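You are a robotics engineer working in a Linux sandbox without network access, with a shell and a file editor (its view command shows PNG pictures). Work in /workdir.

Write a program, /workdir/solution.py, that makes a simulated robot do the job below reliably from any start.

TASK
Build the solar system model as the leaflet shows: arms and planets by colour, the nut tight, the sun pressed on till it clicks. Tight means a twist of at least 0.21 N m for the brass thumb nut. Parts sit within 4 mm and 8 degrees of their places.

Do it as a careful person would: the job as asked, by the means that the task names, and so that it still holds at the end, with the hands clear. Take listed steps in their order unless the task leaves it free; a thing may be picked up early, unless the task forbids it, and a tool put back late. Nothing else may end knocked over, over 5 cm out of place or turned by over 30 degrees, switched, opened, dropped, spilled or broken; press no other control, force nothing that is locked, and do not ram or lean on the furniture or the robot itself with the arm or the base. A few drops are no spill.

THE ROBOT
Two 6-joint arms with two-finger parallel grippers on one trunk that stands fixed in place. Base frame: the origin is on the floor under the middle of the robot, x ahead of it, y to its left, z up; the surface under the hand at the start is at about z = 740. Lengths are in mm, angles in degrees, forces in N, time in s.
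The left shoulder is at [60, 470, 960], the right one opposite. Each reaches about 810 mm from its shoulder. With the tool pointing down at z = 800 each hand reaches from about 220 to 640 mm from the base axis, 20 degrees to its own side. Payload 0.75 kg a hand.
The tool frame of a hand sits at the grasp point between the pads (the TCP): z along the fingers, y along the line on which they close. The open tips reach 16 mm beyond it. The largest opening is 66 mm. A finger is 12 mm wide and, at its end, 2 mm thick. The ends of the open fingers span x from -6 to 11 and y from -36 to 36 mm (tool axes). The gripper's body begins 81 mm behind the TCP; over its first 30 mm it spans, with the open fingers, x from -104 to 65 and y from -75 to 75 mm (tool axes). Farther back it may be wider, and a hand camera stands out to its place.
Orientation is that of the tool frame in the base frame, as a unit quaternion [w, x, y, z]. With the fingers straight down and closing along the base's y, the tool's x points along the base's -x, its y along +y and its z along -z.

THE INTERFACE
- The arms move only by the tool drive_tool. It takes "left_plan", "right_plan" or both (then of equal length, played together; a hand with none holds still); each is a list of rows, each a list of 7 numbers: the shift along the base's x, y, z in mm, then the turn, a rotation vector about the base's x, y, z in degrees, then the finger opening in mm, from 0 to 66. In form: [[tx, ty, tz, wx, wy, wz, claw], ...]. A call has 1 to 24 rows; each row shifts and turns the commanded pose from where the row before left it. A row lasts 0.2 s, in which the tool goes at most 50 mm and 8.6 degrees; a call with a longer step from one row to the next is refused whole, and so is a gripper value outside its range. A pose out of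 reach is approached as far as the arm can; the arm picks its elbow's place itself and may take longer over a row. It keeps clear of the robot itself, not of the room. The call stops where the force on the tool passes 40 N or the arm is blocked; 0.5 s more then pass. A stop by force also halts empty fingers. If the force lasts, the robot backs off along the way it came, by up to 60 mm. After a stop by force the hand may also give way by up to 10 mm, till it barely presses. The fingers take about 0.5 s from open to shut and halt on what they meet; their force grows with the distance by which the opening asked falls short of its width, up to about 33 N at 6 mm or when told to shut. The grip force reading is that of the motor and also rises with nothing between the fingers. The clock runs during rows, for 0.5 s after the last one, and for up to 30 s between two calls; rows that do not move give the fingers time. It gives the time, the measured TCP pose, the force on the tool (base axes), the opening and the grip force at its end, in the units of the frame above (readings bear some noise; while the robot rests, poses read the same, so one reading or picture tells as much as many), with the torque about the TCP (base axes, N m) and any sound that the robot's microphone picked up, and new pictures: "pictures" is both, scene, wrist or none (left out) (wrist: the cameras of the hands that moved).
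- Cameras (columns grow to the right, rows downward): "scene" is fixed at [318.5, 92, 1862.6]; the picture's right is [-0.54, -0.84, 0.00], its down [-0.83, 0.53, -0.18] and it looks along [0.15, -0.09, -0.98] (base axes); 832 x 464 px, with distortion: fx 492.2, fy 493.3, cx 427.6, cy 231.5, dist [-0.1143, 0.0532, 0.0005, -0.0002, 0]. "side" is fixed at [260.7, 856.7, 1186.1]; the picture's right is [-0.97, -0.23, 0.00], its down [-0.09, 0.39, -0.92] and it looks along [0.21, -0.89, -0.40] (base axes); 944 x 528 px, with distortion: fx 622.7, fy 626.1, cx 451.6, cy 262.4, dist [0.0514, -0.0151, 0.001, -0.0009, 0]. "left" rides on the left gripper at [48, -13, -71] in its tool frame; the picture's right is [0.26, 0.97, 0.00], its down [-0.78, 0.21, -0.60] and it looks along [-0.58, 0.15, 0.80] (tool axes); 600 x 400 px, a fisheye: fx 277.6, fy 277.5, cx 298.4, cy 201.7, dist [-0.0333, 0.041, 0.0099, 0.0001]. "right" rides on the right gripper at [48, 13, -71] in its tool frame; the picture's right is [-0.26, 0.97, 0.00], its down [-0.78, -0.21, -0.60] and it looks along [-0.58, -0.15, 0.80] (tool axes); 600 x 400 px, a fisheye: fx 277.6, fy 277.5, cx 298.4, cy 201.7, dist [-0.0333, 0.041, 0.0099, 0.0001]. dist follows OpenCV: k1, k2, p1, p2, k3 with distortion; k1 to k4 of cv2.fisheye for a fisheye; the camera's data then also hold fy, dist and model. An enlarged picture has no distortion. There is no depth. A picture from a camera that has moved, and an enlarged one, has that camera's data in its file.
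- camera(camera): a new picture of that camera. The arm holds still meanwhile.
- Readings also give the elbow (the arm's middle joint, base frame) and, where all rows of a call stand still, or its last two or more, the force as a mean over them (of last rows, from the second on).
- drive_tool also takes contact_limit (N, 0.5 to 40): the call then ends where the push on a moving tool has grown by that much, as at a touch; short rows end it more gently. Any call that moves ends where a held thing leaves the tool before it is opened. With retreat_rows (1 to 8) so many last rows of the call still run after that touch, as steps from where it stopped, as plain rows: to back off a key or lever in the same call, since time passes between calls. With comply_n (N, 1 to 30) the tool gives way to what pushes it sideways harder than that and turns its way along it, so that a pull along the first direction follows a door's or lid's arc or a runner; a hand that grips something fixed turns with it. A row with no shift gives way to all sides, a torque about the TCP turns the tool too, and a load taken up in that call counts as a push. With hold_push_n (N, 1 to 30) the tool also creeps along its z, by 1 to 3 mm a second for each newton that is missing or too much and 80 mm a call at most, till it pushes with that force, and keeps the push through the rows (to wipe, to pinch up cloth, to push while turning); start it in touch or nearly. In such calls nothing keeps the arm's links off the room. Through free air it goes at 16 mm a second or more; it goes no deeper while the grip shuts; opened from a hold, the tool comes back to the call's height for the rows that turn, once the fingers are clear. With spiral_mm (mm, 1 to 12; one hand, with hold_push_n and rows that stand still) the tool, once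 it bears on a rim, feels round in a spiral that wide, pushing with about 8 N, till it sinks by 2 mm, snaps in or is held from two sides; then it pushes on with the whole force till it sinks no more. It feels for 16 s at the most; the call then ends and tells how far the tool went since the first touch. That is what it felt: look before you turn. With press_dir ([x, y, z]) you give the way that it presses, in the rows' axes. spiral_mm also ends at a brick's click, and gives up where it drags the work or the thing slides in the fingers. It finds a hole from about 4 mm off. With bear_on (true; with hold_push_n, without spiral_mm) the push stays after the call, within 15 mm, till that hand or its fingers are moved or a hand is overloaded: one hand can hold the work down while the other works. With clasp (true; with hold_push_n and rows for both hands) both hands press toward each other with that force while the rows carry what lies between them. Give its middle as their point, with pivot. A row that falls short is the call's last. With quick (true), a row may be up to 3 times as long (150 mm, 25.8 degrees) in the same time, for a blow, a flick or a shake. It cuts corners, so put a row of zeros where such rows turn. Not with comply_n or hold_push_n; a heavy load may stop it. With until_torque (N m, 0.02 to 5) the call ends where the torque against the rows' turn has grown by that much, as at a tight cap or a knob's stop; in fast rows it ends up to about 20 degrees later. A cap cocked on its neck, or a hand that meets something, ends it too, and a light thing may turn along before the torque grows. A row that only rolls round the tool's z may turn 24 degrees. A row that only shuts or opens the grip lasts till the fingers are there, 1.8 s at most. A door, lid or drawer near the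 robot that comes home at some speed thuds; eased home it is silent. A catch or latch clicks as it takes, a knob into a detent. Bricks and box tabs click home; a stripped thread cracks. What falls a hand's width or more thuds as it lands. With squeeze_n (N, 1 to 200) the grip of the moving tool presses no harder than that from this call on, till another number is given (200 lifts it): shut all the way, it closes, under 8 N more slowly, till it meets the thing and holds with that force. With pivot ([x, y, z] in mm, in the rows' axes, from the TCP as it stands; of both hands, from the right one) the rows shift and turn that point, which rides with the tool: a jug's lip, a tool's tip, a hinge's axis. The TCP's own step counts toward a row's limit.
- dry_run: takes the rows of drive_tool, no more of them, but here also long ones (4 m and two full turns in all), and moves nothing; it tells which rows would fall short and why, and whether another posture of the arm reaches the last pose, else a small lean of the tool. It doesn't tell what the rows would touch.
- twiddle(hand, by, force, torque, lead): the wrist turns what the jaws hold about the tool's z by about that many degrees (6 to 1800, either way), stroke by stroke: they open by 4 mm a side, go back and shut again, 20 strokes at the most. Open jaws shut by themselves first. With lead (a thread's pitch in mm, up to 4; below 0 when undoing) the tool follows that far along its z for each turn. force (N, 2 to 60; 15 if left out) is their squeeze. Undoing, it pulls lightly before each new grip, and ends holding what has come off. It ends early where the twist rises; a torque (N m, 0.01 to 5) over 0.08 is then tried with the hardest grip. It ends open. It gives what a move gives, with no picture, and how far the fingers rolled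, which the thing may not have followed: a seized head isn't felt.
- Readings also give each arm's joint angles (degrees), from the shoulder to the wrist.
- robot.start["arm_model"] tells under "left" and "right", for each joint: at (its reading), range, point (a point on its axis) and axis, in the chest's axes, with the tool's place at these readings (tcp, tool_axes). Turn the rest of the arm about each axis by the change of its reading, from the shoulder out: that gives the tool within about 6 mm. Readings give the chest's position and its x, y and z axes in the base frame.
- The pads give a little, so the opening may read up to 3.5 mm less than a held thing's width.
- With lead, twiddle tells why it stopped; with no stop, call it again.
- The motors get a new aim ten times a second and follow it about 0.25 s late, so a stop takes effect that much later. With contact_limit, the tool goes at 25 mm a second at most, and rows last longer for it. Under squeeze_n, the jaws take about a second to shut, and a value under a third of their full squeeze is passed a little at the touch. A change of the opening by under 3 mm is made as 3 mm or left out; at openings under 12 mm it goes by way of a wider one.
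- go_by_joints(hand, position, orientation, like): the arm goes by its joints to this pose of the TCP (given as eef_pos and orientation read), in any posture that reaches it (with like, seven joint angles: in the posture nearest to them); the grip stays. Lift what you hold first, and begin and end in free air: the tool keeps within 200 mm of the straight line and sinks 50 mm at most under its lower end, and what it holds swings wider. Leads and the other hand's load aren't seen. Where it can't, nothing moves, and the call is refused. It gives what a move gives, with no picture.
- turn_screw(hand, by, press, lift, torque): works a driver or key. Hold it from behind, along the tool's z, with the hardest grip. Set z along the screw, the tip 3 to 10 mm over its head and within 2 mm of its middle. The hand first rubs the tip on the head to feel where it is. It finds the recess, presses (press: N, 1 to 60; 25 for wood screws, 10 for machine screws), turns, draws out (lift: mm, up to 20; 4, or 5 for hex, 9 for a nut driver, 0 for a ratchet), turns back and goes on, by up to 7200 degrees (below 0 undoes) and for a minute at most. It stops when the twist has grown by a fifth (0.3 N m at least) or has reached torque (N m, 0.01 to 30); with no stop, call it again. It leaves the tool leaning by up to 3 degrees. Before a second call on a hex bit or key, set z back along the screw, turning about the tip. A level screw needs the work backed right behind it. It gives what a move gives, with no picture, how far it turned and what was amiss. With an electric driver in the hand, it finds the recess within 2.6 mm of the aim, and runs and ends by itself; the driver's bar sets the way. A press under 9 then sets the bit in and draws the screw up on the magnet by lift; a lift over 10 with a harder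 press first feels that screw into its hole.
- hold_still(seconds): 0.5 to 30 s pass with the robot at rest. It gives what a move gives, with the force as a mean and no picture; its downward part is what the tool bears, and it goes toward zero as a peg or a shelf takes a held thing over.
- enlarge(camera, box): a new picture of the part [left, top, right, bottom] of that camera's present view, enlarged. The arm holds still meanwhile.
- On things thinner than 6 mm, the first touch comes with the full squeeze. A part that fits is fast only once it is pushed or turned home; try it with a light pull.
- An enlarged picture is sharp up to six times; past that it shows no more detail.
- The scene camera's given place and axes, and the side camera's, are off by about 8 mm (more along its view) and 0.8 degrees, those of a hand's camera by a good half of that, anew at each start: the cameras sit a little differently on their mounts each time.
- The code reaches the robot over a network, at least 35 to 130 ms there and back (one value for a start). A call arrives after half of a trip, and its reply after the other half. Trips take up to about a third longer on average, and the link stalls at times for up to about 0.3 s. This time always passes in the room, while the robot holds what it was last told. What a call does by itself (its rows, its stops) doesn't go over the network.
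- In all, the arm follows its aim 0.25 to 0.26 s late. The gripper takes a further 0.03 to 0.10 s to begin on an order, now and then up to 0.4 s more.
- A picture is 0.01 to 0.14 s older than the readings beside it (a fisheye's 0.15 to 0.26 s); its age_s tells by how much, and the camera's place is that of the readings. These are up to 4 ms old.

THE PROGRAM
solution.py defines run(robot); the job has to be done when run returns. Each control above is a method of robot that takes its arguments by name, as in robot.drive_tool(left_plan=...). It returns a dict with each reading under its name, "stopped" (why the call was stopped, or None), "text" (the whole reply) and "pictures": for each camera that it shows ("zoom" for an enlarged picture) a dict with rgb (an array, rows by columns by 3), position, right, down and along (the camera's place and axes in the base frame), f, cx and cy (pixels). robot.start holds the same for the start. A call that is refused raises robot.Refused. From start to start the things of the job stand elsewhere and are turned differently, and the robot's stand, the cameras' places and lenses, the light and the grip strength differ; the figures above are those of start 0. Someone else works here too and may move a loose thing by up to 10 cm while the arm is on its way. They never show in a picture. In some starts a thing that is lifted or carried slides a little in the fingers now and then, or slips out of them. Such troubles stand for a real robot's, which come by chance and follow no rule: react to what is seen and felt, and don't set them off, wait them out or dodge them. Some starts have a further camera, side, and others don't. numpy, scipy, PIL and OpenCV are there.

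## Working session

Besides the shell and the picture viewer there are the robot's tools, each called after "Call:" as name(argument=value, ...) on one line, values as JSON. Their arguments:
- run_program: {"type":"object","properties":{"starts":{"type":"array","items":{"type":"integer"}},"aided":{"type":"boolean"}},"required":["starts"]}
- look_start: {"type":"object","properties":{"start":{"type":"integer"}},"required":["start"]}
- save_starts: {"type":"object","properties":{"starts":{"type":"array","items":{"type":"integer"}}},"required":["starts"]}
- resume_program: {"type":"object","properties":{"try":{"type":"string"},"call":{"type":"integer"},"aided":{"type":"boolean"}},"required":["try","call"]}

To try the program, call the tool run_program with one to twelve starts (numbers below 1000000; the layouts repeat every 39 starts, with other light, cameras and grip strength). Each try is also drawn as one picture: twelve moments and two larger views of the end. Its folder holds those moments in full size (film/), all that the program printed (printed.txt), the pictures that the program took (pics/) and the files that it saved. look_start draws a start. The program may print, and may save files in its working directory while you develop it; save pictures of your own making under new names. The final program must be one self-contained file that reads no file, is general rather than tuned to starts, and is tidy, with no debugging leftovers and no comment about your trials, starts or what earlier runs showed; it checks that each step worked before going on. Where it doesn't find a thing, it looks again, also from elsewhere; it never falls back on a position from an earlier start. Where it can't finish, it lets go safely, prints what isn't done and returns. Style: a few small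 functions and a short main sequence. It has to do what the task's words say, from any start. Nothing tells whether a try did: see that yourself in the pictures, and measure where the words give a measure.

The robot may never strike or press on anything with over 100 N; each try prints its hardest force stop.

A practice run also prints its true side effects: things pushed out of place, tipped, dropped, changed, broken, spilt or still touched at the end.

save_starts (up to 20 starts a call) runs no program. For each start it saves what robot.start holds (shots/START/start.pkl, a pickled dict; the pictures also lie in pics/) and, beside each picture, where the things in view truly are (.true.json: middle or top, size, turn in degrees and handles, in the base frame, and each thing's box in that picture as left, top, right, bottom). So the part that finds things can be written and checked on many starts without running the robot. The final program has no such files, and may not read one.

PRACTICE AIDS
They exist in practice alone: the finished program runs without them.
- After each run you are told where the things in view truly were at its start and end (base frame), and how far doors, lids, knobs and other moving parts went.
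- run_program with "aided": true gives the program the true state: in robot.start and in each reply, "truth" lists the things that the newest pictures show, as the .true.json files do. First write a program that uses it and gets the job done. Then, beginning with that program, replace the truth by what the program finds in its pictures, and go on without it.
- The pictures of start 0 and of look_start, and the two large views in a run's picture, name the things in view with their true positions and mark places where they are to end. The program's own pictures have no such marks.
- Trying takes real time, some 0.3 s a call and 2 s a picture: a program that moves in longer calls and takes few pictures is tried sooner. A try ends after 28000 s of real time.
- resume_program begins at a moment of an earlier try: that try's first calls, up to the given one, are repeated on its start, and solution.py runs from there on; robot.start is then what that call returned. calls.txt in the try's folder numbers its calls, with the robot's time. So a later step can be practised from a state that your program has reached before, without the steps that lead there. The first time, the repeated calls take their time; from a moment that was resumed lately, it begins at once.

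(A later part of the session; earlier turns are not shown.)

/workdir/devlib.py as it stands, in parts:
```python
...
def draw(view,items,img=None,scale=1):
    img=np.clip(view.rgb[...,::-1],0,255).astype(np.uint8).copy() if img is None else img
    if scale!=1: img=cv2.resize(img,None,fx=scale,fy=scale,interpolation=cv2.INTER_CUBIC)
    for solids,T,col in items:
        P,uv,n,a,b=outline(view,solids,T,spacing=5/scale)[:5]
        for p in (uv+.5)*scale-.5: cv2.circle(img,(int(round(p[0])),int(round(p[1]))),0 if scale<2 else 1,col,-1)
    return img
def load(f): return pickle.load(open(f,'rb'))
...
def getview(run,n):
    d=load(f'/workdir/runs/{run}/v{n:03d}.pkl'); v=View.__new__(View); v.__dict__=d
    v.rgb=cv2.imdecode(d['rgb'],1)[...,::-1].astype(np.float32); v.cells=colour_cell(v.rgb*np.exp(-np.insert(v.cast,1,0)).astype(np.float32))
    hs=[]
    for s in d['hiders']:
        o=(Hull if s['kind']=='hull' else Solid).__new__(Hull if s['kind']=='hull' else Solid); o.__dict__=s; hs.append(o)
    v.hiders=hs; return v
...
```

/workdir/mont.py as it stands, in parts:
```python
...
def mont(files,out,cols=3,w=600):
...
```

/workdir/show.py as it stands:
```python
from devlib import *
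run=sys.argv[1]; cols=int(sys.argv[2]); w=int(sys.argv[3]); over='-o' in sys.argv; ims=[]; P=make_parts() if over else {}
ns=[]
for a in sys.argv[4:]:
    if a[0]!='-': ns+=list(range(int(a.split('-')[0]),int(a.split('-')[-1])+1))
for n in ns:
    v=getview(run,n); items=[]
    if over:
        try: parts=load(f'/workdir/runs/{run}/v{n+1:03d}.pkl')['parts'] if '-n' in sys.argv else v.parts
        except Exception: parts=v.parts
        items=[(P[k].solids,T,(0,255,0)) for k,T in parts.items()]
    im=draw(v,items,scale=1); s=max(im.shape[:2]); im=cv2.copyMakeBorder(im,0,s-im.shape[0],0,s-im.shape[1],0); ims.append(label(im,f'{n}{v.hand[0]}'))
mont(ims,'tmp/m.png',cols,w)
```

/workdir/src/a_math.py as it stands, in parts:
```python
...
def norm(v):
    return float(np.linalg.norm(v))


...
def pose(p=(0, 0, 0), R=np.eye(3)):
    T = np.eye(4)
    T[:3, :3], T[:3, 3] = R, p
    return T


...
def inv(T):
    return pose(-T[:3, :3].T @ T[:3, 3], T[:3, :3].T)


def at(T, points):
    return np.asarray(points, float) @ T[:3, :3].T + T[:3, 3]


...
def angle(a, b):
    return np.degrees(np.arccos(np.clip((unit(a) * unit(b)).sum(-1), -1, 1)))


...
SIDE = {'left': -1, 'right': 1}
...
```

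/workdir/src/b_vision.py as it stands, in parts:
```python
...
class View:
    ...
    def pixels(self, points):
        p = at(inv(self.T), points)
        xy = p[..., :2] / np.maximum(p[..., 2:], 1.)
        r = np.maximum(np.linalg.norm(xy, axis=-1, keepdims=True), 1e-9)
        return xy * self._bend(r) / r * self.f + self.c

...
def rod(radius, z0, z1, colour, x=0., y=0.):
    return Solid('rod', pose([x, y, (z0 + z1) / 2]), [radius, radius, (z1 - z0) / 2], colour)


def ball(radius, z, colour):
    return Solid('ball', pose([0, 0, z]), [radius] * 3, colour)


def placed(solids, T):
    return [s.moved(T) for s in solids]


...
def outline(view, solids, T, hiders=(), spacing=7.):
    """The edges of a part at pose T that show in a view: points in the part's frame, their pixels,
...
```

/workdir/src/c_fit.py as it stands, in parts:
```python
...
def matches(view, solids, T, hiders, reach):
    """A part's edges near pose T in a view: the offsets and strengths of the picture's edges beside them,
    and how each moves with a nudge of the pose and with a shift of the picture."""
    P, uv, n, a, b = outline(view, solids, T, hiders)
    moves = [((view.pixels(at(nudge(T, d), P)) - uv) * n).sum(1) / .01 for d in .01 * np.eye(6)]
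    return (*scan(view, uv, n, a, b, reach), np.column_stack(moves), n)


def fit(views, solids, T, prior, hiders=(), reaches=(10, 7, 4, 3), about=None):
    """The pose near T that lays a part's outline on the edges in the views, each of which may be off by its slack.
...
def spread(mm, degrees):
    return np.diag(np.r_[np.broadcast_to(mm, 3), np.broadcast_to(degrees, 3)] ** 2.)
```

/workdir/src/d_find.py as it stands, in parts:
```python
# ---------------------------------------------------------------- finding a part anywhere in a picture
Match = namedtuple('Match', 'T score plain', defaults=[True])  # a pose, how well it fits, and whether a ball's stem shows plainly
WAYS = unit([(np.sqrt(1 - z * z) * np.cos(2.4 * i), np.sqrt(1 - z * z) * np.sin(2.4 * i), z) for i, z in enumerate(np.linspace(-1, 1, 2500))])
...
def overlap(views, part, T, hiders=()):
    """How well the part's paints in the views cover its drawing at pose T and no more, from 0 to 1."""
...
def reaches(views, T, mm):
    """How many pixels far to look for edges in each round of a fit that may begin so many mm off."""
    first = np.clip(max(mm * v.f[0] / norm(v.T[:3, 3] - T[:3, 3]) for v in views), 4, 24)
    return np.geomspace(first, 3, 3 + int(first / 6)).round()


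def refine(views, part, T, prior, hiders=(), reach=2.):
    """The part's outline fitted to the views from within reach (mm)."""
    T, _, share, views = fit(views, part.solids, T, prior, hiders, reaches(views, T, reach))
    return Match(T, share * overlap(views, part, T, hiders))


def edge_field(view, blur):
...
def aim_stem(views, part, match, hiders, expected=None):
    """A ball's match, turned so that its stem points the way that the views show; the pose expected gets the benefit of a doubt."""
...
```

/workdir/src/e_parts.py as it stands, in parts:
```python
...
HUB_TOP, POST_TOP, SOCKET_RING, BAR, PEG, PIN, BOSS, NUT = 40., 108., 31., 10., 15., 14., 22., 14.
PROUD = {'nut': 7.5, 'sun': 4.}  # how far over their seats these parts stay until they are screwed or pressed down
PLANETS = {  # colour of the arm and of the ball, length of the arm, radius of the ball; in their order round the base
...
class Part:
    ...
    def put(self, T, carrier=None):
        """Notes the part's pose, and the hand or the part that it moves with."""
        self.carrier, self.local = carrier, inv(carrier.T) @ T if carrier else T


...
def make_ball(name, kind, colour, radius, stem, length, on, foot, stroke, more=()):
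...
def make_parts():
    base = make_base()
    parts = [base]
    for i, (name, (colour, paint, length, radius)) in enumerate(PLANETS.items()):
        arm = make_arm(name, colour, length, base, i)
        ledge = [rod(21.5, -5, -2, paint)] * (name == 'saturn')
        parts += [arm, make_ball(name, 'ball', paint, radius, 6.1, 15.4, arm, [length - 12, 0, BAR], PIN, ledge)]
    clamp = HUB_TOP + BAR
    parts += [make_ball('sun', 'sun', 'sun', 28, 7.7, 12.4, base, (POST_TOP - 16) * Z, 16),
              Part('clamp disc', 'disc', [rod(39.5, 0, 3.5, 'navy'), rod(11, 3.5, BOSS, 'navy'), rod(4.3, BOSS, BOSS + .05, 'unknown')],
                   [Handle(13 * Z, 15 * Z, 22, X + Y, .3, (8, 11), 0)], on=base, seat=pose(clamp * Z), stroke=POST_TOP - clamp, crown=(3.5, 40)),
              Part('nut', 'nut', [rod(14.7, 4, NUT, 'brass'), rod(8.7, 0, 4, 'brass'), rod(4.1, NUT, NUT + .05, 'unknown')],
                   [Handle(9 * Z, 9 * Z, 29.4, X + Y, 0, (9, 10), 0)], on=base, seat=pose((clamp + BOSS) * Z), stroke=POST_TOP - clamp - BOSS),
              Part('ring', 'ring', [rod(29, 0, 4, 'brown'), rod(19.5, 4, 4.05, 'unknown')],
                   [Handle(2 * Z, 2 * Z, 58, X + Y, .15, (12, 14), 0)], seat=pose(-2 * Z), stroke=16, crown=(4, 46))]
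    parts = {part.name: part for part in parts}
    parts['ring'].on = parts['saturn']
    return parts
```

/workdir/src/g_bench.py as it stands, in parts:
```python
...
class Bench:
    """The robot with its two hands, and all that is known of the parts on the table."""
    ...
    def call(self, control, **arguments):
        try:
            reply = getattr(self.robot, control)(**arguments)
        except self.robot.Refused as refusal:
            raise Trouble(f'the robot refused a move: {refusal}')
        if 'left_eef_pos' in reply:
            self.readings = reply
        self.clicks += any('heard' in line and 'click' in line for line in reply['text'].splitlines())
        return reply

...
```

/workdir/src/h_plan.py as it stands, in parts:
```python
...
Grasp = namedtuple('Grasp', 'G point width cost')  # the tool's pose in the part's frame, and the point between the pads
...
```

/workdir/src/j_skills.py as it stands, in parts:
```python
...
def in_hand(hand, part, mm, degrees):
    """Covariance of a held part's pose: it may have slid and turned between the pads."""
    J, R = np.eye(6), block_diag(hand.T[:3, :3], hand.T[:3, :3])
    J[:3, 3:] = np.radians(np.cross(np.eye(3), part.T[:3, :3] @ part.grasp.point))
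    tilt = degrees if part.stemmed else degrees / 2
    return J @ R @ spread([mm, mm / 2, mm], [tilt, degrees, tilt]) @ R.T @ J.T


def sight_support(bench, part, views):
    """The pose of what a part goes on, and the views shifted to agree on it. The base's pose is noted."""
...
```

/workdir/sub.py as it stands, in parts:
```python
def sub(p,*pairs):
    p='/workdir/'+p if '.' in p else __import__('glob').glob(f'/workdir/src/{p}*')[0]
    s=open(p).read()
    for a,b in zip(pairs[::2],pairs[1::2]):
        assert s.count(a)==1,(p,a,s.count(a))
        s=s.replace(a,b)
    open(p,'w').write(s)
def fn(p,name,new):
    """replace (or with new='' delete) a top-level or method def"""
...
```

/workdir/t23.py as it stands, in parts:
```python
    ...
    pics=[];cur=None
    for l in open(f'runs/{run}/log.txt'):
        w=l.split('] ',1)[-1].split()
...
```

View /workdir/runs/037_start0/film.png

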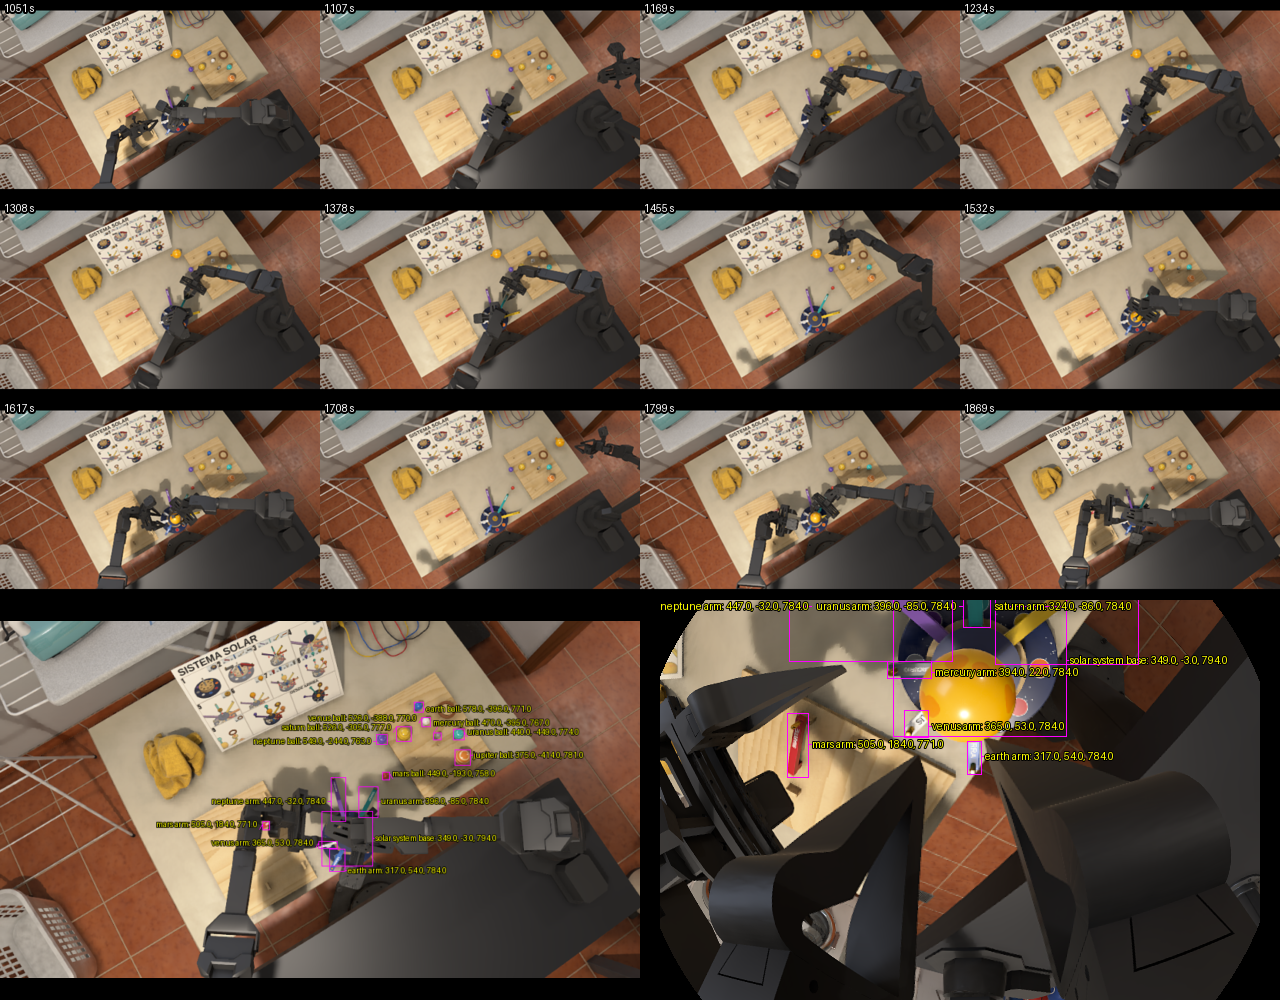

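```bash
cd /workdir && sed -n '/t1762\]/,/t1776\]/p' runs/037_start0/log.txt | cut -c1-200; grep "twist" runs/037_start0/log.txt | awk '{printf "%s ", $5}'; echo; ./py show.py 037 3 420 49-52 54 55
```

```text
[1562 c356 t1762] pic 42 right
[1563 c357 t1762] pic 43 left
[1563 c357 t1762] support 0.72 [ 0.4  0.  -0.3  0.1 -0.   0.2]
[1566 c357 t1762] stem sun 5.64 5.64 3.59
[1566 c357 t1762] measure 0.46 [ 0.3 -0.   0.6  0.9  0.1 -0.1]
[1587 c364 t1772] hover 16.39 [-13.9   8.7   0.8]
[1589 c365 t1774] entry [-13.9   7.2 -13.1]
[1591 c366 t1775] pushed [-16.6  10.5  -0.8]
[1593 c367 t1775] pic 44 right
[1594 c368 t1775] pic 45 left
[1594 c368 t1775] support 0.76 [ 0.3 -0.  -0.6  0.1 -0.  -0.3]
[1597 c368 t1775] stem sun 4.68 0.28 156.53
[1597 c368 t1775] measure 0.27 [   0.     0.2    0.     7.8 -158.7    9.2]
[1621 c370 t1783] pic 46 left
[1621 c370 t1783] support 0.71 [-0.  -0.  -0.7  0.1 -0.1 -0. ]
[1624 c370 t1783] stem sun 5.31 4.05 5.50
[1625 c370 t1783] measure 0.35 [ 1.1 -0.5  1.1 -2.8 -5.6  0.3]
[1642 c373 t1791] pic 47 right
[1643 c374 t1791] pic 48 left
[1643 c374 t1791] support 0.69 [-0.5  0.4 -0.4  0.   0.  -0. ]
[1645 c374 t1791] stem sun 7.17 2.16 3.88
[1645 c374 t1791] measure 0.47 [-1.2  0.4 -0.2 -1.6 -0.7 -0.1]
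[1656 c379 t1799] hover 0.61 [ 0.5 -0.1  1.9]
[1660 c380 t1800] entry [ 2.1  1.8 -4.7]
[1665 c381 t1802] pushed [2.3 3.  6.8]
[1666 c382 t1802] pic 49 right
[1668 c383 t1802] pic 50 left
[1668 c383 t1802] support 0.79 [ 0.1 -0.  -0.4  0.  -0.1  0.2]
[1670 c383 t1802] stem sun 7.49 4.23 0.39
[1670 c383 t1802] measure 0.46 [-0.1  0.  -0.4 -0.3  1.2  0. ]
[1681 c388 t1809] pic 51 left
[1682 c389 t1809] pic 52 right
[1683 c389 t1809] support 0.73 [-0.3 -0.3 -0.1  0.  -0.  -0.1]
[1685 c389 t1809] stem sun 8.72 5.50 1.59
[1685 c389 t1809] CHECK sun 0.43 [ 0.4  0.   5.3  2.7 -0.9 -0. ]
[1685 c389 t1809] STATE sun
[1706 c399 t1834] close in [ 1.5  0.9  4.6  0.  -0.1 -0.3]
[1715 c403 t1840] REPLY drive_tool None heard: snap
[1715 c403 t1840] press 8 [0.9 3.3 5. ] [ 4.6  9.2 12.5] 24.00
[1722 c404 t1843] press 14 [1.1 3.5 5.1] [-0.6  0.6 16.7] 24.40
[1728 c405 t1845] press 20 [1.4 3.9 5.1] [-3.1 -5.1 24.6] 24.80
[1734 c406 t1848] press 26 [1.5 3.9 5.1] [-3.3 -5.7 27.8] 25.20
[1740 c407 t1851] press 30 [1.7 4.1 5.2] [-1.4 -0.7 34.3] 25.60
[1753 c413 t1861] pic 53 left
[1753 c413 t1861] locate base 0.67 [-0.1  0.3  0.   0.   0.   0. ]
[1757 c415 t1864] pic 54 left
[1762 c417 t1869] pic 55 left
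[1762 c417 t1869] support 0.74 [ 0.1  0.2 -0.1  0.   0.1  0. ]
[1764 c417 t1869] stem sun 1.53 1.53 8.85
[1764 c417 t1869] seen rise sun 0.48 [0.1 0.6 4.5 4.9 5.6 0.1]
[1764 c417 t1869] Traceback (most recent call last):
  File "solution.py", line 2257, in run
    try: experiment(BENCH)
         ~~~~~~~~~~^^^^^^^
  File "solution.py", line 2269, in experiment
    click_sun(b); save(b,'clicked')
    ~~~~~~~~~^^^
  File "solution.py", line 2099, in click_sun
    raise Trouble('the sun does not click home')
<run_path>.Trouble: the sun does not click home

[1765 c417 t1869] cpu 106.92 rss 408
0.14 0.21 0.28 0.34 0.27 0.08 -0.08 -0.05 0.08 0.14 0.17 0.33 0.39 0.47 0.49 0.44 0.43 0.22 0.21 0.29 0.27 0.28 0.30 0.32 0.12 0.17 Traceback (most recent call last):
  File "/workdir/show.py", line 7, in <module>
    v=getview(run,n); items=[]
  File "/workdir/devlib.py", line 16, in getview
    d=load(f'/workdir/runs/{run}/v{n:03d}.pkl'); v=View.__new__(View); v.__dict__=d
  File "/workdir/devlib.py", line 12, in load
    def load(f): return pickle.load(open(f,'rb'))
                                    ~~~~^^^^^^^^
FileNotFoundError: [Errno 2] No such file or directory: '/workdir/runs/037/v049.pkl'
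```

```bash
cd /workdir && cat show.py devlib.py; ./py show.py 037_start0 3 420 42-43 49-52 54 55 44
```

```text
from devlib import *
run=sys.argv[1]; cols=int(sys.argv[2]); w=int(sys.argv[3]); over='-o' in sys.argv; ims=[]; P=make_parts() if over else {}
ns=[]
for a in sys.argv[4:]:
    if a[0]!='-': ns+=list(range(int(a.split('-')[0]),int(a.split('-')[-1])+1))
for n in ns:
    v=getview(run,n); items=[]
    if over:
        try: parts=load(f'/workdir/runs/{run}/v{n+1:03d}.pkl')['parts'] if '-n' in sys.argv else v.parts
        except Exception: parts=v.parts
        items=[(P[k].solids,T,(0,255,0)) for k,T in parts.items()]
    im=draw(v,items,scale=1); s=max(im.shape[:2]); im=cv2.copyMakeBorder(im,0,s-im.shape[0],0,s-im.shape[1],0); ims.append(label(im,f'{n}{v.hand[0]}'))
mont(ims,'tmp/m.png',cols,w)
import glob,pickle,sys,time
for _f in sorted(glob.glob('/workdir/src/[a-y]_*.py')): exec(compile(open(_f).read(),_f,'exec'))
from mont import mont
np.set_printoptions(precision=2,suppress=True,linewidth=200)
def draw(view,items,img=None,scale=1):
    img=np.clip(view.rgb[...,::-1],0,255).astype(np.uint8).copy() if img is None else img
    if scale!=1: img=cv2.resize(img,None,fx=scale,fy=scale,interpolation=cv2.INTER_CUBIC)
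    for solids,T,col in items:
        P,uv,n,a,b=outline(view,solids,T,spacing=5/scale)[:5]
        for p in (uv+.5)*scale-.5: cv2.circle(img,(int(round(p[0])),int(round(p[1]))),0 if scale<2 else 1,col,-1)
    return img
def load(f): return pickle.load(open(f,'rb'))
def tpose(st,h):
    q=st[h+'_orientation']; return pose(st[h+'_eef_pos'],Rotation.from_quat([*q[1:],q[0]]).as_matrix())
def getview(run,n):
    d=load(f'/workdir/runs/{run}/v{n:03d}.pkl'); v=View.__new__(View); v.__dict__=d
    v.rgb=cv2.imdecode(d['rgb'],1)[...,::-1].astype(np.float32); v.cells=colour_cell(v.rgb*np.exp(-np.insert(v.cast,1,0)).astype(np.float32))
    hs=[]
    for s in d['hiders']:
        o=(Hull if s['kind']=='hull' else Solid).__new__(Hull if s['kind']=='hull' else Solid); o.__dict__=s; hs.append(o)
    v.hiders=hs; return v
def label(im,t): cv2.putText(im,str(t),(5,28),0,1,(0,255,0),2); return im
def note(*a): print(*a)
def save(*a): pass
def keep(*a): pass
def brief(x): return f"({x.hand.name} c{x.cost:.1f} p{x.grasp.point.round()} w{x.grasp.width} lean{int(angle((x.T @ x.grasp.G)[:3, 2], -Z))} o{x.opening})"
def offline(run,tag):
    class R: pass
    r=R(); d=load(f'/workdir/runs/{run}/state_{tag}.pkl'); r.start={'time':0,**{h+k:v for h in SIDE for k,v in (('_eef_pos',Z),('_orientation',[1,0,0,0]))}}; b=Bench(r)
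    b.edge=d['edge']; b.space=d.get('space'); b.site=d.get('site'); al={**b.parts,**{h.name:h for h in b.hands},None:None}
    for h,q in zip(b.hands,d['q']):
        fl,h.cast,h.opening,held=d['hands'][h.name]; h.set_flaws(fl); h.held=al[held]; T=forward(h.name,q)
        r.start.update({h.name+'_joint angles':np.insert(q,2,0),h.name+'_eef_pos':T[:3,3],h.name+'_orientation':np.roll(Rotation.from_matrix(T[:3,:3]).as_quat(),1),h.name+'_finger_gap':h.opening})
    for n,(c,l,g) in d['parts'].items(): p=b.parts[n]; p.carrier,p.local,p.grasp=al[c],l,Grasp(*g) if g else None
    return b
```

View /workdir/tmp/m.png

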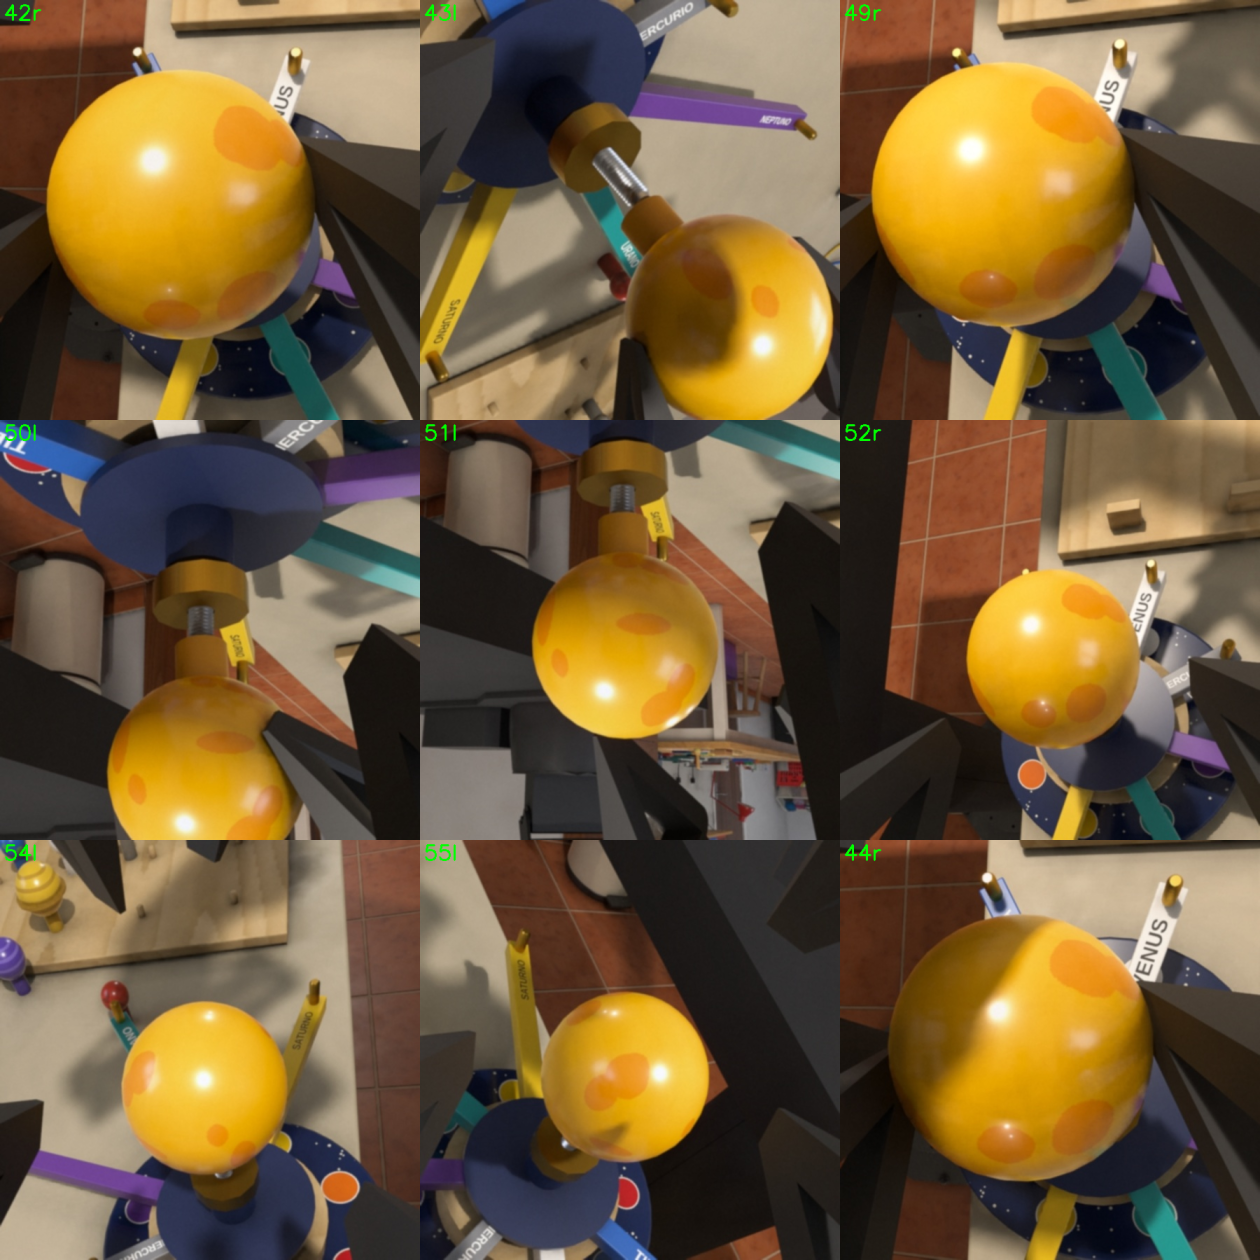

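```bash
cd /workdir && cat > t28.py <<'E'
from devlib import *
f=open('runs/037_start0/swings.pkl','rb'); S=[]
while True:
    try: S.append(pickle.load(f))
    except EOFError: break
np.set_printoptions(precision=1)
for n,q0,s0,st,q1,mm,rest,c,t in S:
    if 1750<t<1776: print(n,c,round(t),len(st),'q0',q0,'want',st[-1]-q0,'got',q1-q0)
E
./py t28.py
```

```text
right 347 1751 1 q0 [48.4 31.  86.5 39.3 49.5 93.4] want [-0.1  0.   0.   0.8  0.  -0.6] got [-0.3  0.   0.2  0.9  0.  -0.6]
right 348 1752 1 q0 [48.1 31.  86.7 40.2 49.5 92.8] want [ 0.   0.   0.   0.5  0.  -0.4] got [ 0.   0.   0.3  0.9 -0.2 -0.9]
right 349 1753 1 q0 [48.1 31.  87.  41.1 49.3 91.9] want [-0.1  0.   0.   0.5  0.  -0.7] got [-0.2  0.   0.4  0.8  0.  -0.6]
right 350 1754 1 q0 [47.9 31.  87.4 41.9 49.3 91.3] want [-0.2  0.   0.   0.7  0.  -1. ] got [-0.2  0.   0.3  0.9 -0.1 -0.9]
right 351 1755 1 q0 [47.7 31.  87.7 42.8 49.2 90.4] want [-0.1  0.   0.   0.7  0.  -0.9] got [-0.4  0.   0.4  1.4 -0.1 -1.3]
right 352 1757 1 q0 [47.3 31.  88.1 44.2 49.1 89.1] want [ 0.   0.6  0.3  0.6 -0.6 -0.9] got [ 0.1 -0.1  0.6  1.8 -1.  -0.9]
right 354 1760 1 q0 [47.5 30.9 88.8 45.8 48.1 88.4] want [ 0.1 -0.7  0.  -0.6  0.   0.9] got [-0.1 -0.2  0.  -1.4  0.3  0.8]
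right 355 1762 1 q0 [47.4 30.7 88.8 44.4 48.4 89.2] want [-0.4  0.   0.   2.9  0.6 -2.1] got [-0.5  0.   0.2  2.4  1.1 -2.2]
right 358 1765 1 q0 [46.9 30.7 89.  46.8 49.5 87. ] want [ 1.8  0.3 -2.5 -8.  -0.5  7.1] got [ 1.9  0.3 -2.3 -7.2 -0.3  6.9]
right 359 1766 1 q0 [48.8 31.  86.7 39.6 49.2 93.9] want [-0.4  0.   0.   0.4  0.  -0.9] got [ 0.1  0.  -0.1 -0.2  0.  -0.6]
right 360 1768 1 q0 [48.9 31.  86.6 39.4 49.2 93.3] want [-0.5  0.   0.   0.4  0.  -0.2] got [-1.1  0.   0.1  0.3  0.  -0.4]
right 361 1768 1 q0 [47.8 31.  86.7 39.7 49.2 92.9] want [ 0.6  0.   0.   0.4  0.  -0.2] got [-0.1  0.   0.1  0.3 -0.1 -0.4]
right 362 1770 1 q0 [47.7 31.  86.8 40.  49.1 92.5] want [0.7 0.  0.  0.  0.  0. ] got [ 0.1  0.   0.1  0.3 -0.3 -0.5]
right 363 1770 1 q0 [47.8 31.  86.9 40.3 48.8 92. ] want [0.6 0.  0.  0.  0.  1.4] got [ 0.1  0.  -0.1 -0.1 -0.1  1.1]
right 364 1772 1 q0 [47.9 31.  86.8 40.2 48.7 93.1] want [0.5 0.  0.  0.  0.  0.6] got [ 2.2  0.   0.  -0.2  0.   0.9]
right 365 1774 1 q0 [50.1 31.  86.8 40.  48.7 94. ] want [ 0.   0.6  0.4  0.6 -0.7 -0.9] got [ 0.1  1.2  0.6  0.1 -1.2 -0.1]
```

```bash
cd /workdir && cat > t29.py <<'E'
from devlib import *
run='037_start0'; P=make_parts(); ims=[]
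for n in (43,48,51):
    v=getview(run,n); parts=load(f'runs/{run}/v{n+1+(n==51):03d}.pkl')['parts']
    base=parts['base']; sun=parts['sun'] if n<51 else base@pose((92+5.3+40.4)*Z)
    if n==48: sun=v.parts['sun']
    on=P['base'].solids+placed(P['nut'].solids,P['nut'].seat)+placed(P['clamp disc'].solids,P['clamp disc'].seat)
    T,_,sh,vs=fit([v],on,base,spread(.1,.1),placed(P['sun'].solids,sun),(10,7,4,3)); v=vs[0]
    print(n,sh,v.rgb.shape,angle(at(base,108*Z)-v.T[:3,3],-Z),norm(at(base,108*Z)-v.T[:3,3]))
    im=draw(v,[(on,base,(0,255,0)),(P['sun'].solids,sun,(255,0,0))],scale=3)
    c=(v.pixels(at(base,108*Z))*3).astype(int); r=int(3*28*v.f[0]/norm(at(base,108*Z)-v.T[:3,3]))
    ims.append(im[max(c[1]-r,0):c[1]+r,max(c[0]-r,0):c[0]+r])
mont(ims,'tmp/m.png',3,560)
E
./py t29.py
```

```text
43 0.43852986423654994 (600, 600, 3) 60.16211220929637 183.614278362992
48 0.43914630768290336 (600, 600, 3) 71.17797000470682 208.2942769904281
51 0.5578741653714894 (600, 600, 3) 71.17002223924182 208.5316691132202
```

View /workdir/tmp/m.png

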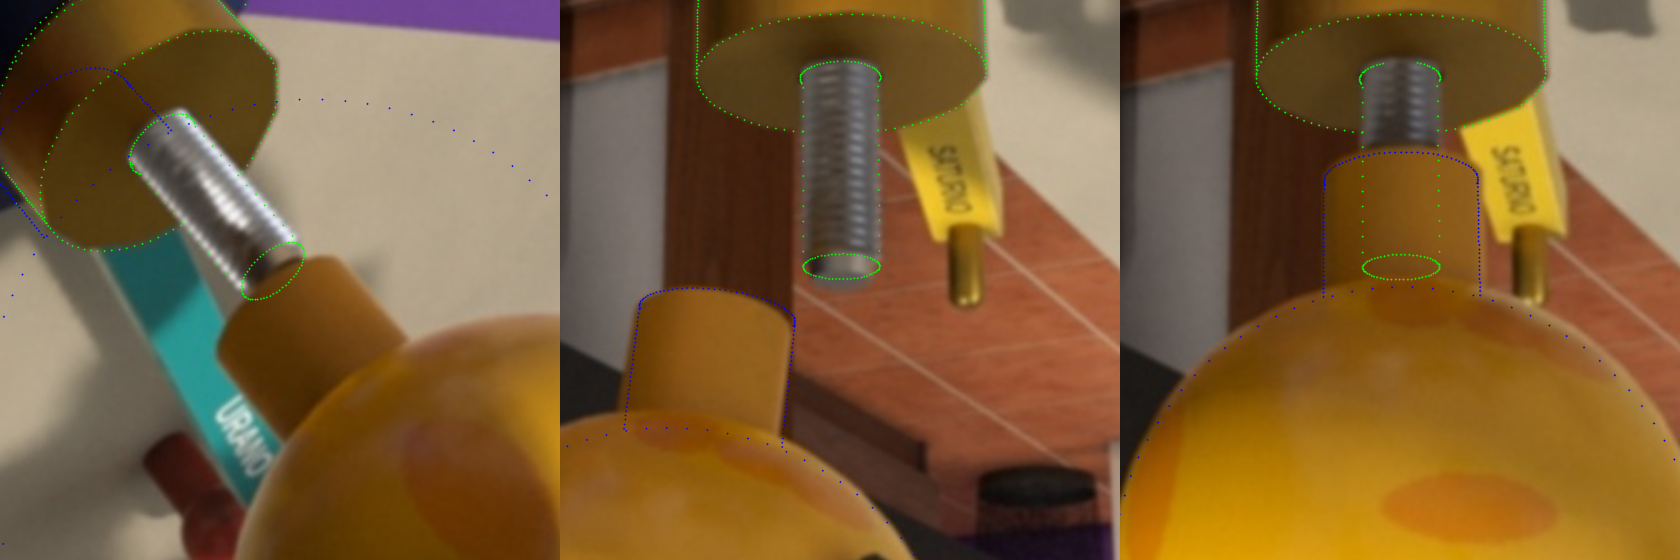

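```bash
cd /workdir && cat > t29.py <<'E'
from devlib import *
run='037_start0'; P=make_parts()
on=P['base'].solids+placed(P['nut'].solids,P['nut'].seat)+placed(P['clamp disc'].solids,P['clamp disc'].seat)
for ns,last in (((51,52),53),((54,55),55)):
    vs=[getview(run,n) for n in ns]; base=getview(run,last).parts['base']
    sun=base@pose((92+5+40.4)*Z)
    for v in vs: v.slack=1.5
    base,_,sh,vs=fit(vs,on,base,spread([1,1,.5],.1),placed(P['sun'].solids,sun),(10,7,4,3))
    for v in vs: v.slack=.1
    sun=base@pose((92+5+40.4)*Z)
    for r in (27.2,27.6,28,28.4,28.8):
        T,_,sh,_=fit(vs,[ball(r,0,'sun')],sun,spread([.3,.3,3],.1),placed(on,base),(14,10,7,4,3))
        print(ns,r,round(sh,2),(inv(base)@T)[:3,3])
        if r==28: B=T
    if ns[0]==51:
        for L in (39.5,40,40.5,41,41.5,42):
            s=[rod(7.9,-L,-30,'sun')]
            off,st,_,n=matches(vs[0],s,B,placed([ball(28,0,'sun')],B),6); Pp=outline(vs[0],s,B,placed([ball(28,0,'sun')],B))[0]
            end=Pp[:,2]<-L+.01
            print(L,np.median(np.abs(off[end,0])),np.median(np.abs(off[~end,0])))
E
./py t29.py
```

```text
(51, 52) 27.2 0.32 [  0.24  -0.37 138.38]
(51, 52) 27.6 0.5 [  0.06  -0.44 137.85]
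(51, 52) 28 0.7 [  0.05  -0.43 137.22]
(51, 52) 28.4 0.48 [  0.02  -0.3  136.57]
(51, 52) 28.8 0.42 [ -0.15   0.57 134.55]
39.5 3.021960647776723 1.9265782521106303
40 1.2076976597309113 1.592884510755539
40.5 0.8649757355451584 1.592884510755539
41 2.6287409961223602 1.7920100912451744
41.5 4.092049792408943 1.4938460737466812
42 4.394231557846069 1.4938460737466812
(54, 55) 27.2 0.45 [  0.23   0.28 137.69]
(54, 55) 27.6 0.62 [  0.15   0.45 137.08]
(54, 55) 28 0.8 [  0.03   0.15 136.32]
(54, 55) 28.4 0.6 [ -0.4   -0.02 135.57]
(54, 55) 28.8 0.41 [ -0.36  -0.18 134.95]
```

```bash
cd /workdir && cat sub.py && cat > tmp/e1.py <<'E'
from sub import *
sub('d_',"Match = namedtuple('Match', 'T score plain', defaults=[True])  # a pose, how well it fits, and whether a ball's stem shows plainly",
"# A pose, how well it fits, by how many mm the part's foot may be off, and whether a ball's stem shows plainly.\nMatch = namedtuple('Match', 'T score doubt plain', defaults=[True])")
fn('d_','refine','''def refine(views, part, T, prior, hiders=(), reach=2.):
    """The part's outline fitted to the views from within reach (mm)."""
    T, covariance, share, views = fit(views, part.solids, T, prior, hiders, reaches(views, T, reach))
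    J = np.hstack([np.eye(3), np.radians(np.cross(np.eye(3), T[:3, :3] @ part.foot)).T])[:2]
    return Match(T, share * overlap(views, part, T, hiders), np.linalg.eigvalsh(J @ covariance @ J.T)[-1] ** .5)
''')
sub('e_',"'sun': 4.}","'sun': 1.}","make_ball('sun', 'sun', 'sun', 28, 7.7, 12.4, base, (POST_TOP - 16) * Z, 16)","make_ball('sun', 'sun', 'sun', 28.4, 7.9, 11.9, base, (POST_TOP - 12) * Z, 12.5)")
sub('g_',"self.clicks += any('heard' in line and 'click' in line for line in reply['text'].splitlines())",
"self.clicks += any('heard' in line and ('click' in line or 'snap' in line) for line in reply['text'].splitlines())")
E
PYTHONPATH=. python3 tmp/e1.py; grep -n "T, score, _ =\|T, score, plain =" src/*.py
cat > t30.py <<'E'
from devlib import *
import re
def note(*a): pass
for run in sys.argv[1:]:
    b=None; pics=[]
    L=open(f'runs/{run}/log.txt').read().split('\n'); prev=''
    class R: start={'time':0}
    b=Bench(R()); last=None; k=0
    for l in L:
        w=l.split()[3:]
        if not w or not l.startswith('['): continue
        if w[0]=='pic': pics.append(int(w[1]))
        elif w[0]=='measure':
            pics=pics[-(k+2):]; vs=[getview(run,n) for n in pics]; k+=1
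            name=[n for n,c in vs[0].carriers.items() if c in SIDE][0]; part=b.parts[name]
            for n,T in vs[0].parts.items(): b.parts[n].put(T)
            if part.on is not b.base: part.on.put(part.on.T,part.on.on)
            class H: T=vs[0].tools[vs[0].carriers[name]]
            part.grasp=Grasp(None,part.middle*0,0,0)
            try: on,views=sight_support(b,part,vs)
            except Trouble: continue
            hid=placed(part.on.solids,on)
            m=aim_stem(views,part,refine(views,part,part.T,in_hand(H,part,2,4),hid,3.),hid,part.T)
            print(run[:3],name,pics,'%.2f doubt %.2f'%(m.score,m.doubt),m.plain,at(m.T,part.foot)-at(on@part.seat,part.foot))
        elif w[0] in('hover','entry','pushed'): print('     ',' '.join(w)); k=0
        elif w[0] not in('stem','support'): k=0
E
./py t30.py 037_start0 030_start0 | cut -c1-110 | head -120
```

```text
def sub(p,*pairs):
    p='/workdir/'+p if '.' in p else __import__('glob').glob(f'/workdir/src/{p}*')[0]
    s=open(p).read()
    for a,b in zip(pairs[::2],pairs[1::2]):
        assert s.count(a)==1,(p,a,s.count(a))
        s=s.replace(a,b)
    open(p,'w').write(s)
def fn(p,name,new):
    """replace (or with new='' delete) a top-level or method def"""
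    import re
    p='/workdir/'+p if '.' in p else __import__('glob').glob(f'/workdir/src/{p}*')[0]
    L=open(p).read().split('\n'); i=[k for k,l in enumerate(L) if re.match(r'\s*(def|class) '+name+r'\b',l)]
    assert len(i)==1,(p,name,i); i=i[0]; ind=len(L[i])-len(L[i].lstrip()); j=i+1
    while j<len(L) and (not L[j].strip() or len(L[j])-len(L[j].lstrip())>ind): j+=1
    if new:
        while not L[j-1].strip(): j-=1
    L[i:j]=new.strip('\n').split('\n') if new else []
    open(p,'w').write('\n'.join(L).rstrip('\n')+'\n')
src/i_look.py:178:            T, score, plain = aim_stem(views, part, max(found, key=lambda match: match.score), hiders)
src/j_skills.py:56:    T, score, _ = refine([view] + views[-2:], part, part.T, about_middle(part, part.T, 3, 3), hiders, 3.)
src/j_skills.py:125:        T, score, plain = aim_stem(views, part, track(views, part, part.T, in_hand(hand, part, 2, 4), hiders), hiders, part.T)
src/j_skills.py:145:    T, score, _ = aim_stem(views, part, track(views, part, part.T, about_middle(part, part.T, 3, 4)), (), part.T)
src/j_skills.py:230:    T, score, _ = sight_seated(views, part, on)
src/l_nut.py:99:    T, score, _ = sight_seated(views, part, on)
support 0.6386825210965212 [-0.07  0.04 -0.13  0.03  0.12 -0.07]
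037 nut [0, 1] 0.12 doubt 0.26 True [-3.13 -4.09 53.57]
      hover 0.89 [0. 0.8 2.3]
      entry [ 2.2 3.1 -0.3]
support 0.7320955729200174 [-0.23  0.07 -0.26  0.08  0.11  0.01]
037 nut [2, 3] 0.46 doubt 0.18 True [ 1.34  2.1  41.52]
      hover 0.97 [-0.1 -0.1 0.8]
      entry [ -0.4 -0.2 -11.3]
      pushed [ 0.1 -0.2 7.5]
support 0.7051785020444514 [ 0.42 -0.03 -0.39 -0.03 -0.06  0.  ]
037 nut [4, 5] 0.43 doubt 0.20 True [-0.01 -0.25  7.49]
support 0.7180693535335743 [ 0.39 -0.01 -0.78  0.06  0.05 -0.11]
stem sun 10.514508114008722 5.514220479564305 0.47738367601952963
037 sun [14, 15] 0.53 doubt 0.83 True [-1.69  1.16 24.27]
      hover 0.57 [ 0.4 -0.2 2.2]
      entry [4.8 2.3 1.5]
support 0.7369077565234227 [ 0.19 -0.11 -0.72  0.04 -0.02 -0.04]
stem sun 6.80376962937407 0.9873002513585778 14.44074259620554
037 sun [16, 17] 0.48 doubt 1.15 False [ 1.58  3.19 12.59]
support 0.7368508457890977 [ 0.51  0.19 -0.55  0.15 -0.1   0.33]
stem sun 4.667631207863029 1.747572382996995 17.206596653504747
037 sun [19, 20] 0.46 doubt 0.46 False [ 9.61 -3.66 29.26]
support 0.6896631735440256 [ 0.54  0.22 -0.65  0.17 -0.1   0.31]
stem sun 4.4940464721224025 2.2749676378394 13.547138035153633
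037 sun [19, 20, 21] 0.31 doubt 0.31 True [ 7.47 -3.38 28.6 ]
support 0.6677150124827943 [ 0.52  0.09 -0.41  0.07 -0.13  0.35]
stem sun 10.046036491166735 6.813504388100038 17.28757050306148
037 sun [19, 20, 21, 22] 0.31 doubt 0.18 True [ 9.62 -3.91 28.99]
support 0.6217900480427694 [-0.55 -0.12  0.02  0.09 -0.04  0.02]
stem sun 6.980347753406547 5.00069195682625 1.915420906237761
037 sun [24, 25] 0.46 doubt 0.67 True [-1.59  0.6  22.16]
      hover 0.79 [ 0.3 -0.2 0.5]
      entry [-0.5 5.2 0.4]
support 0.709462798735423 [ 0.14  0.25 -0.08  0.1  -0.07 -0.18]
stem sun 1.6092265638500916 0.481047170050938 3.141034495384909
037 sun [26, 27] 0.45 doubt 0.43 False [ 0.48 -2.37 13.17]
support 0.7149365747557309 [ 0.18  0.45 -0.37  0.13 -0.06 -0.12]
stem sun 2.901362627062694 2.901362627062694 1.9196689913124574
037 sun [26, 27, 28] 0.33 doubt 0.24 True [ 0.84 -2.71 13.51]
      hover 0.67 [-0.5 0.1 1.9]
      entry [-1.9 0.8 -0.9]
      pushed [-2. 1.3 15. ]
support 0.7295570584959826 [ 0.14 -0.23 -0.73  0.13 -0.06  0.11]
stem sun 6.524839909097995 5.239068264256935 1.1036309173312902
037 sun [29, 30] 0.56 doubt 0.55 True [-2.29  0.33 12.2 ]
      hover 1.16 [-0.2 -0.4 0.8]
      entry [-0.9 4. 1.2]
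support 0.7460939439910418 [-0.13  0.17 -0.89  0.05  0.03 -0.  ]
stem sun 5.490317541774518 4.665195765487006 14.595353636691259
037 sun [31, 32] 0.47 doubt 1.42 True [ 1.71  4.21 16.43]
support 0.6378199122521442 [-0.06  0.07 -0.79  0.07  0.03 -0.  ]
stem sun 8.034100498510426 7.368877329381629 1.9044657410077328
037 sun [31, 32, 33] 0.41 doubt 0.22 True [-0.78 -3.81 16.13]
support 0.6287234012414317 [-0.57  0.41 -0.32  0.18  0.07  0.08]
stem sun 5.73736529091384 4.542270614242874 0.9836142485823507
037 sun [38, 39] 0.40 doubt 0.57 True [-0.06  0.23 26.94]
      hover 0.71 [-0.6 -0.4 1.4]
      entry [-1.1 2.4 0.9]
support 0.6769802727220592 [-0.13 -0.28 -0.64  0.13  0.08  0.11]
stem sun 2.9008330655515944 2.9008330655515944 1.25116032361242
037 sun [40, 41] 0.44 doubt 0.44 True [-0.66 -2.83 15.51]
      hover 1.83 [-0.3 -1.6 0.4]
      entry [-0.9 2.1 0.7]
      pushed [-0.8 1.6 16.5]
support 0.7109443335197014 [ 0.45  0.1  -0.34  0.14 -0.02  0.22]
stem sun 4.715646436221217 4.346089766592076 2.91693032383728
037 sun [42, 43] 0.45 doubt 0.53 True [-1.89 -1.34 14.92]
      hover 16.39 [-13.9 8.7 0.8]
      entry [-13.9 7.2 -13.1]
      pushed [-16.6 10.5 -0.8]
support 0.7452327593952156 [ 0.35 -0.03 -0.62  0.06  0.02 -0.23]
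stem sun 1.0297637393429562 0.4525975964815818 1.7824813572389235
037 sun [44, 45] 0.45 doubt 0.35 False [-14.93   4.85  -5.02]
support 0.7031404689228667 [ 0.33 -0.1  -0.76  0.09 -0.04 -0.23]
stem sun 6.9345917354056095 6.840013132283003 1.7486626587503404
037 sun [44, 45, 46] 0.42 doubt 0.23 True [-14.95   5.15  -4.96]
support 0.6416983575561553 [ 0.09 -0.05 -0.63  0.03 -0.04 -0.32]
stem sun 4.176911769919648 0.7706607035770965 143.09953874757755
037 sun [45, 46, 47, 48] 0.11 doubt 0.19 False [-19.8   -7.63  70.2 ]
      hover 0.61 [ 0.5 -0.1 1.9]
      entry [ 2.1 1.8 -4.7]
      pushed [2.3 3. 6.8]
support 0.7760369446183024 [ 0.06 -0.05 -0.44  0.04 -0.1   0.16]
stem sun 7.088026879923545 5.35260011734248 17.134085628634917
037 sun [49, 50] 0.48 doubt 1.84 True [4.13 8.41 1.92]Traceback (most recent call last):
  File "/workdir/t30.py", line 15, in <module>
    name=[n for n,c in vs[0].carriers.items() if c in SIDE][0]; part=b.parts[name]
                       ^^^^^^^^^^^^^^
AttributeError: 'View' object has no attribute 'carriers'
```

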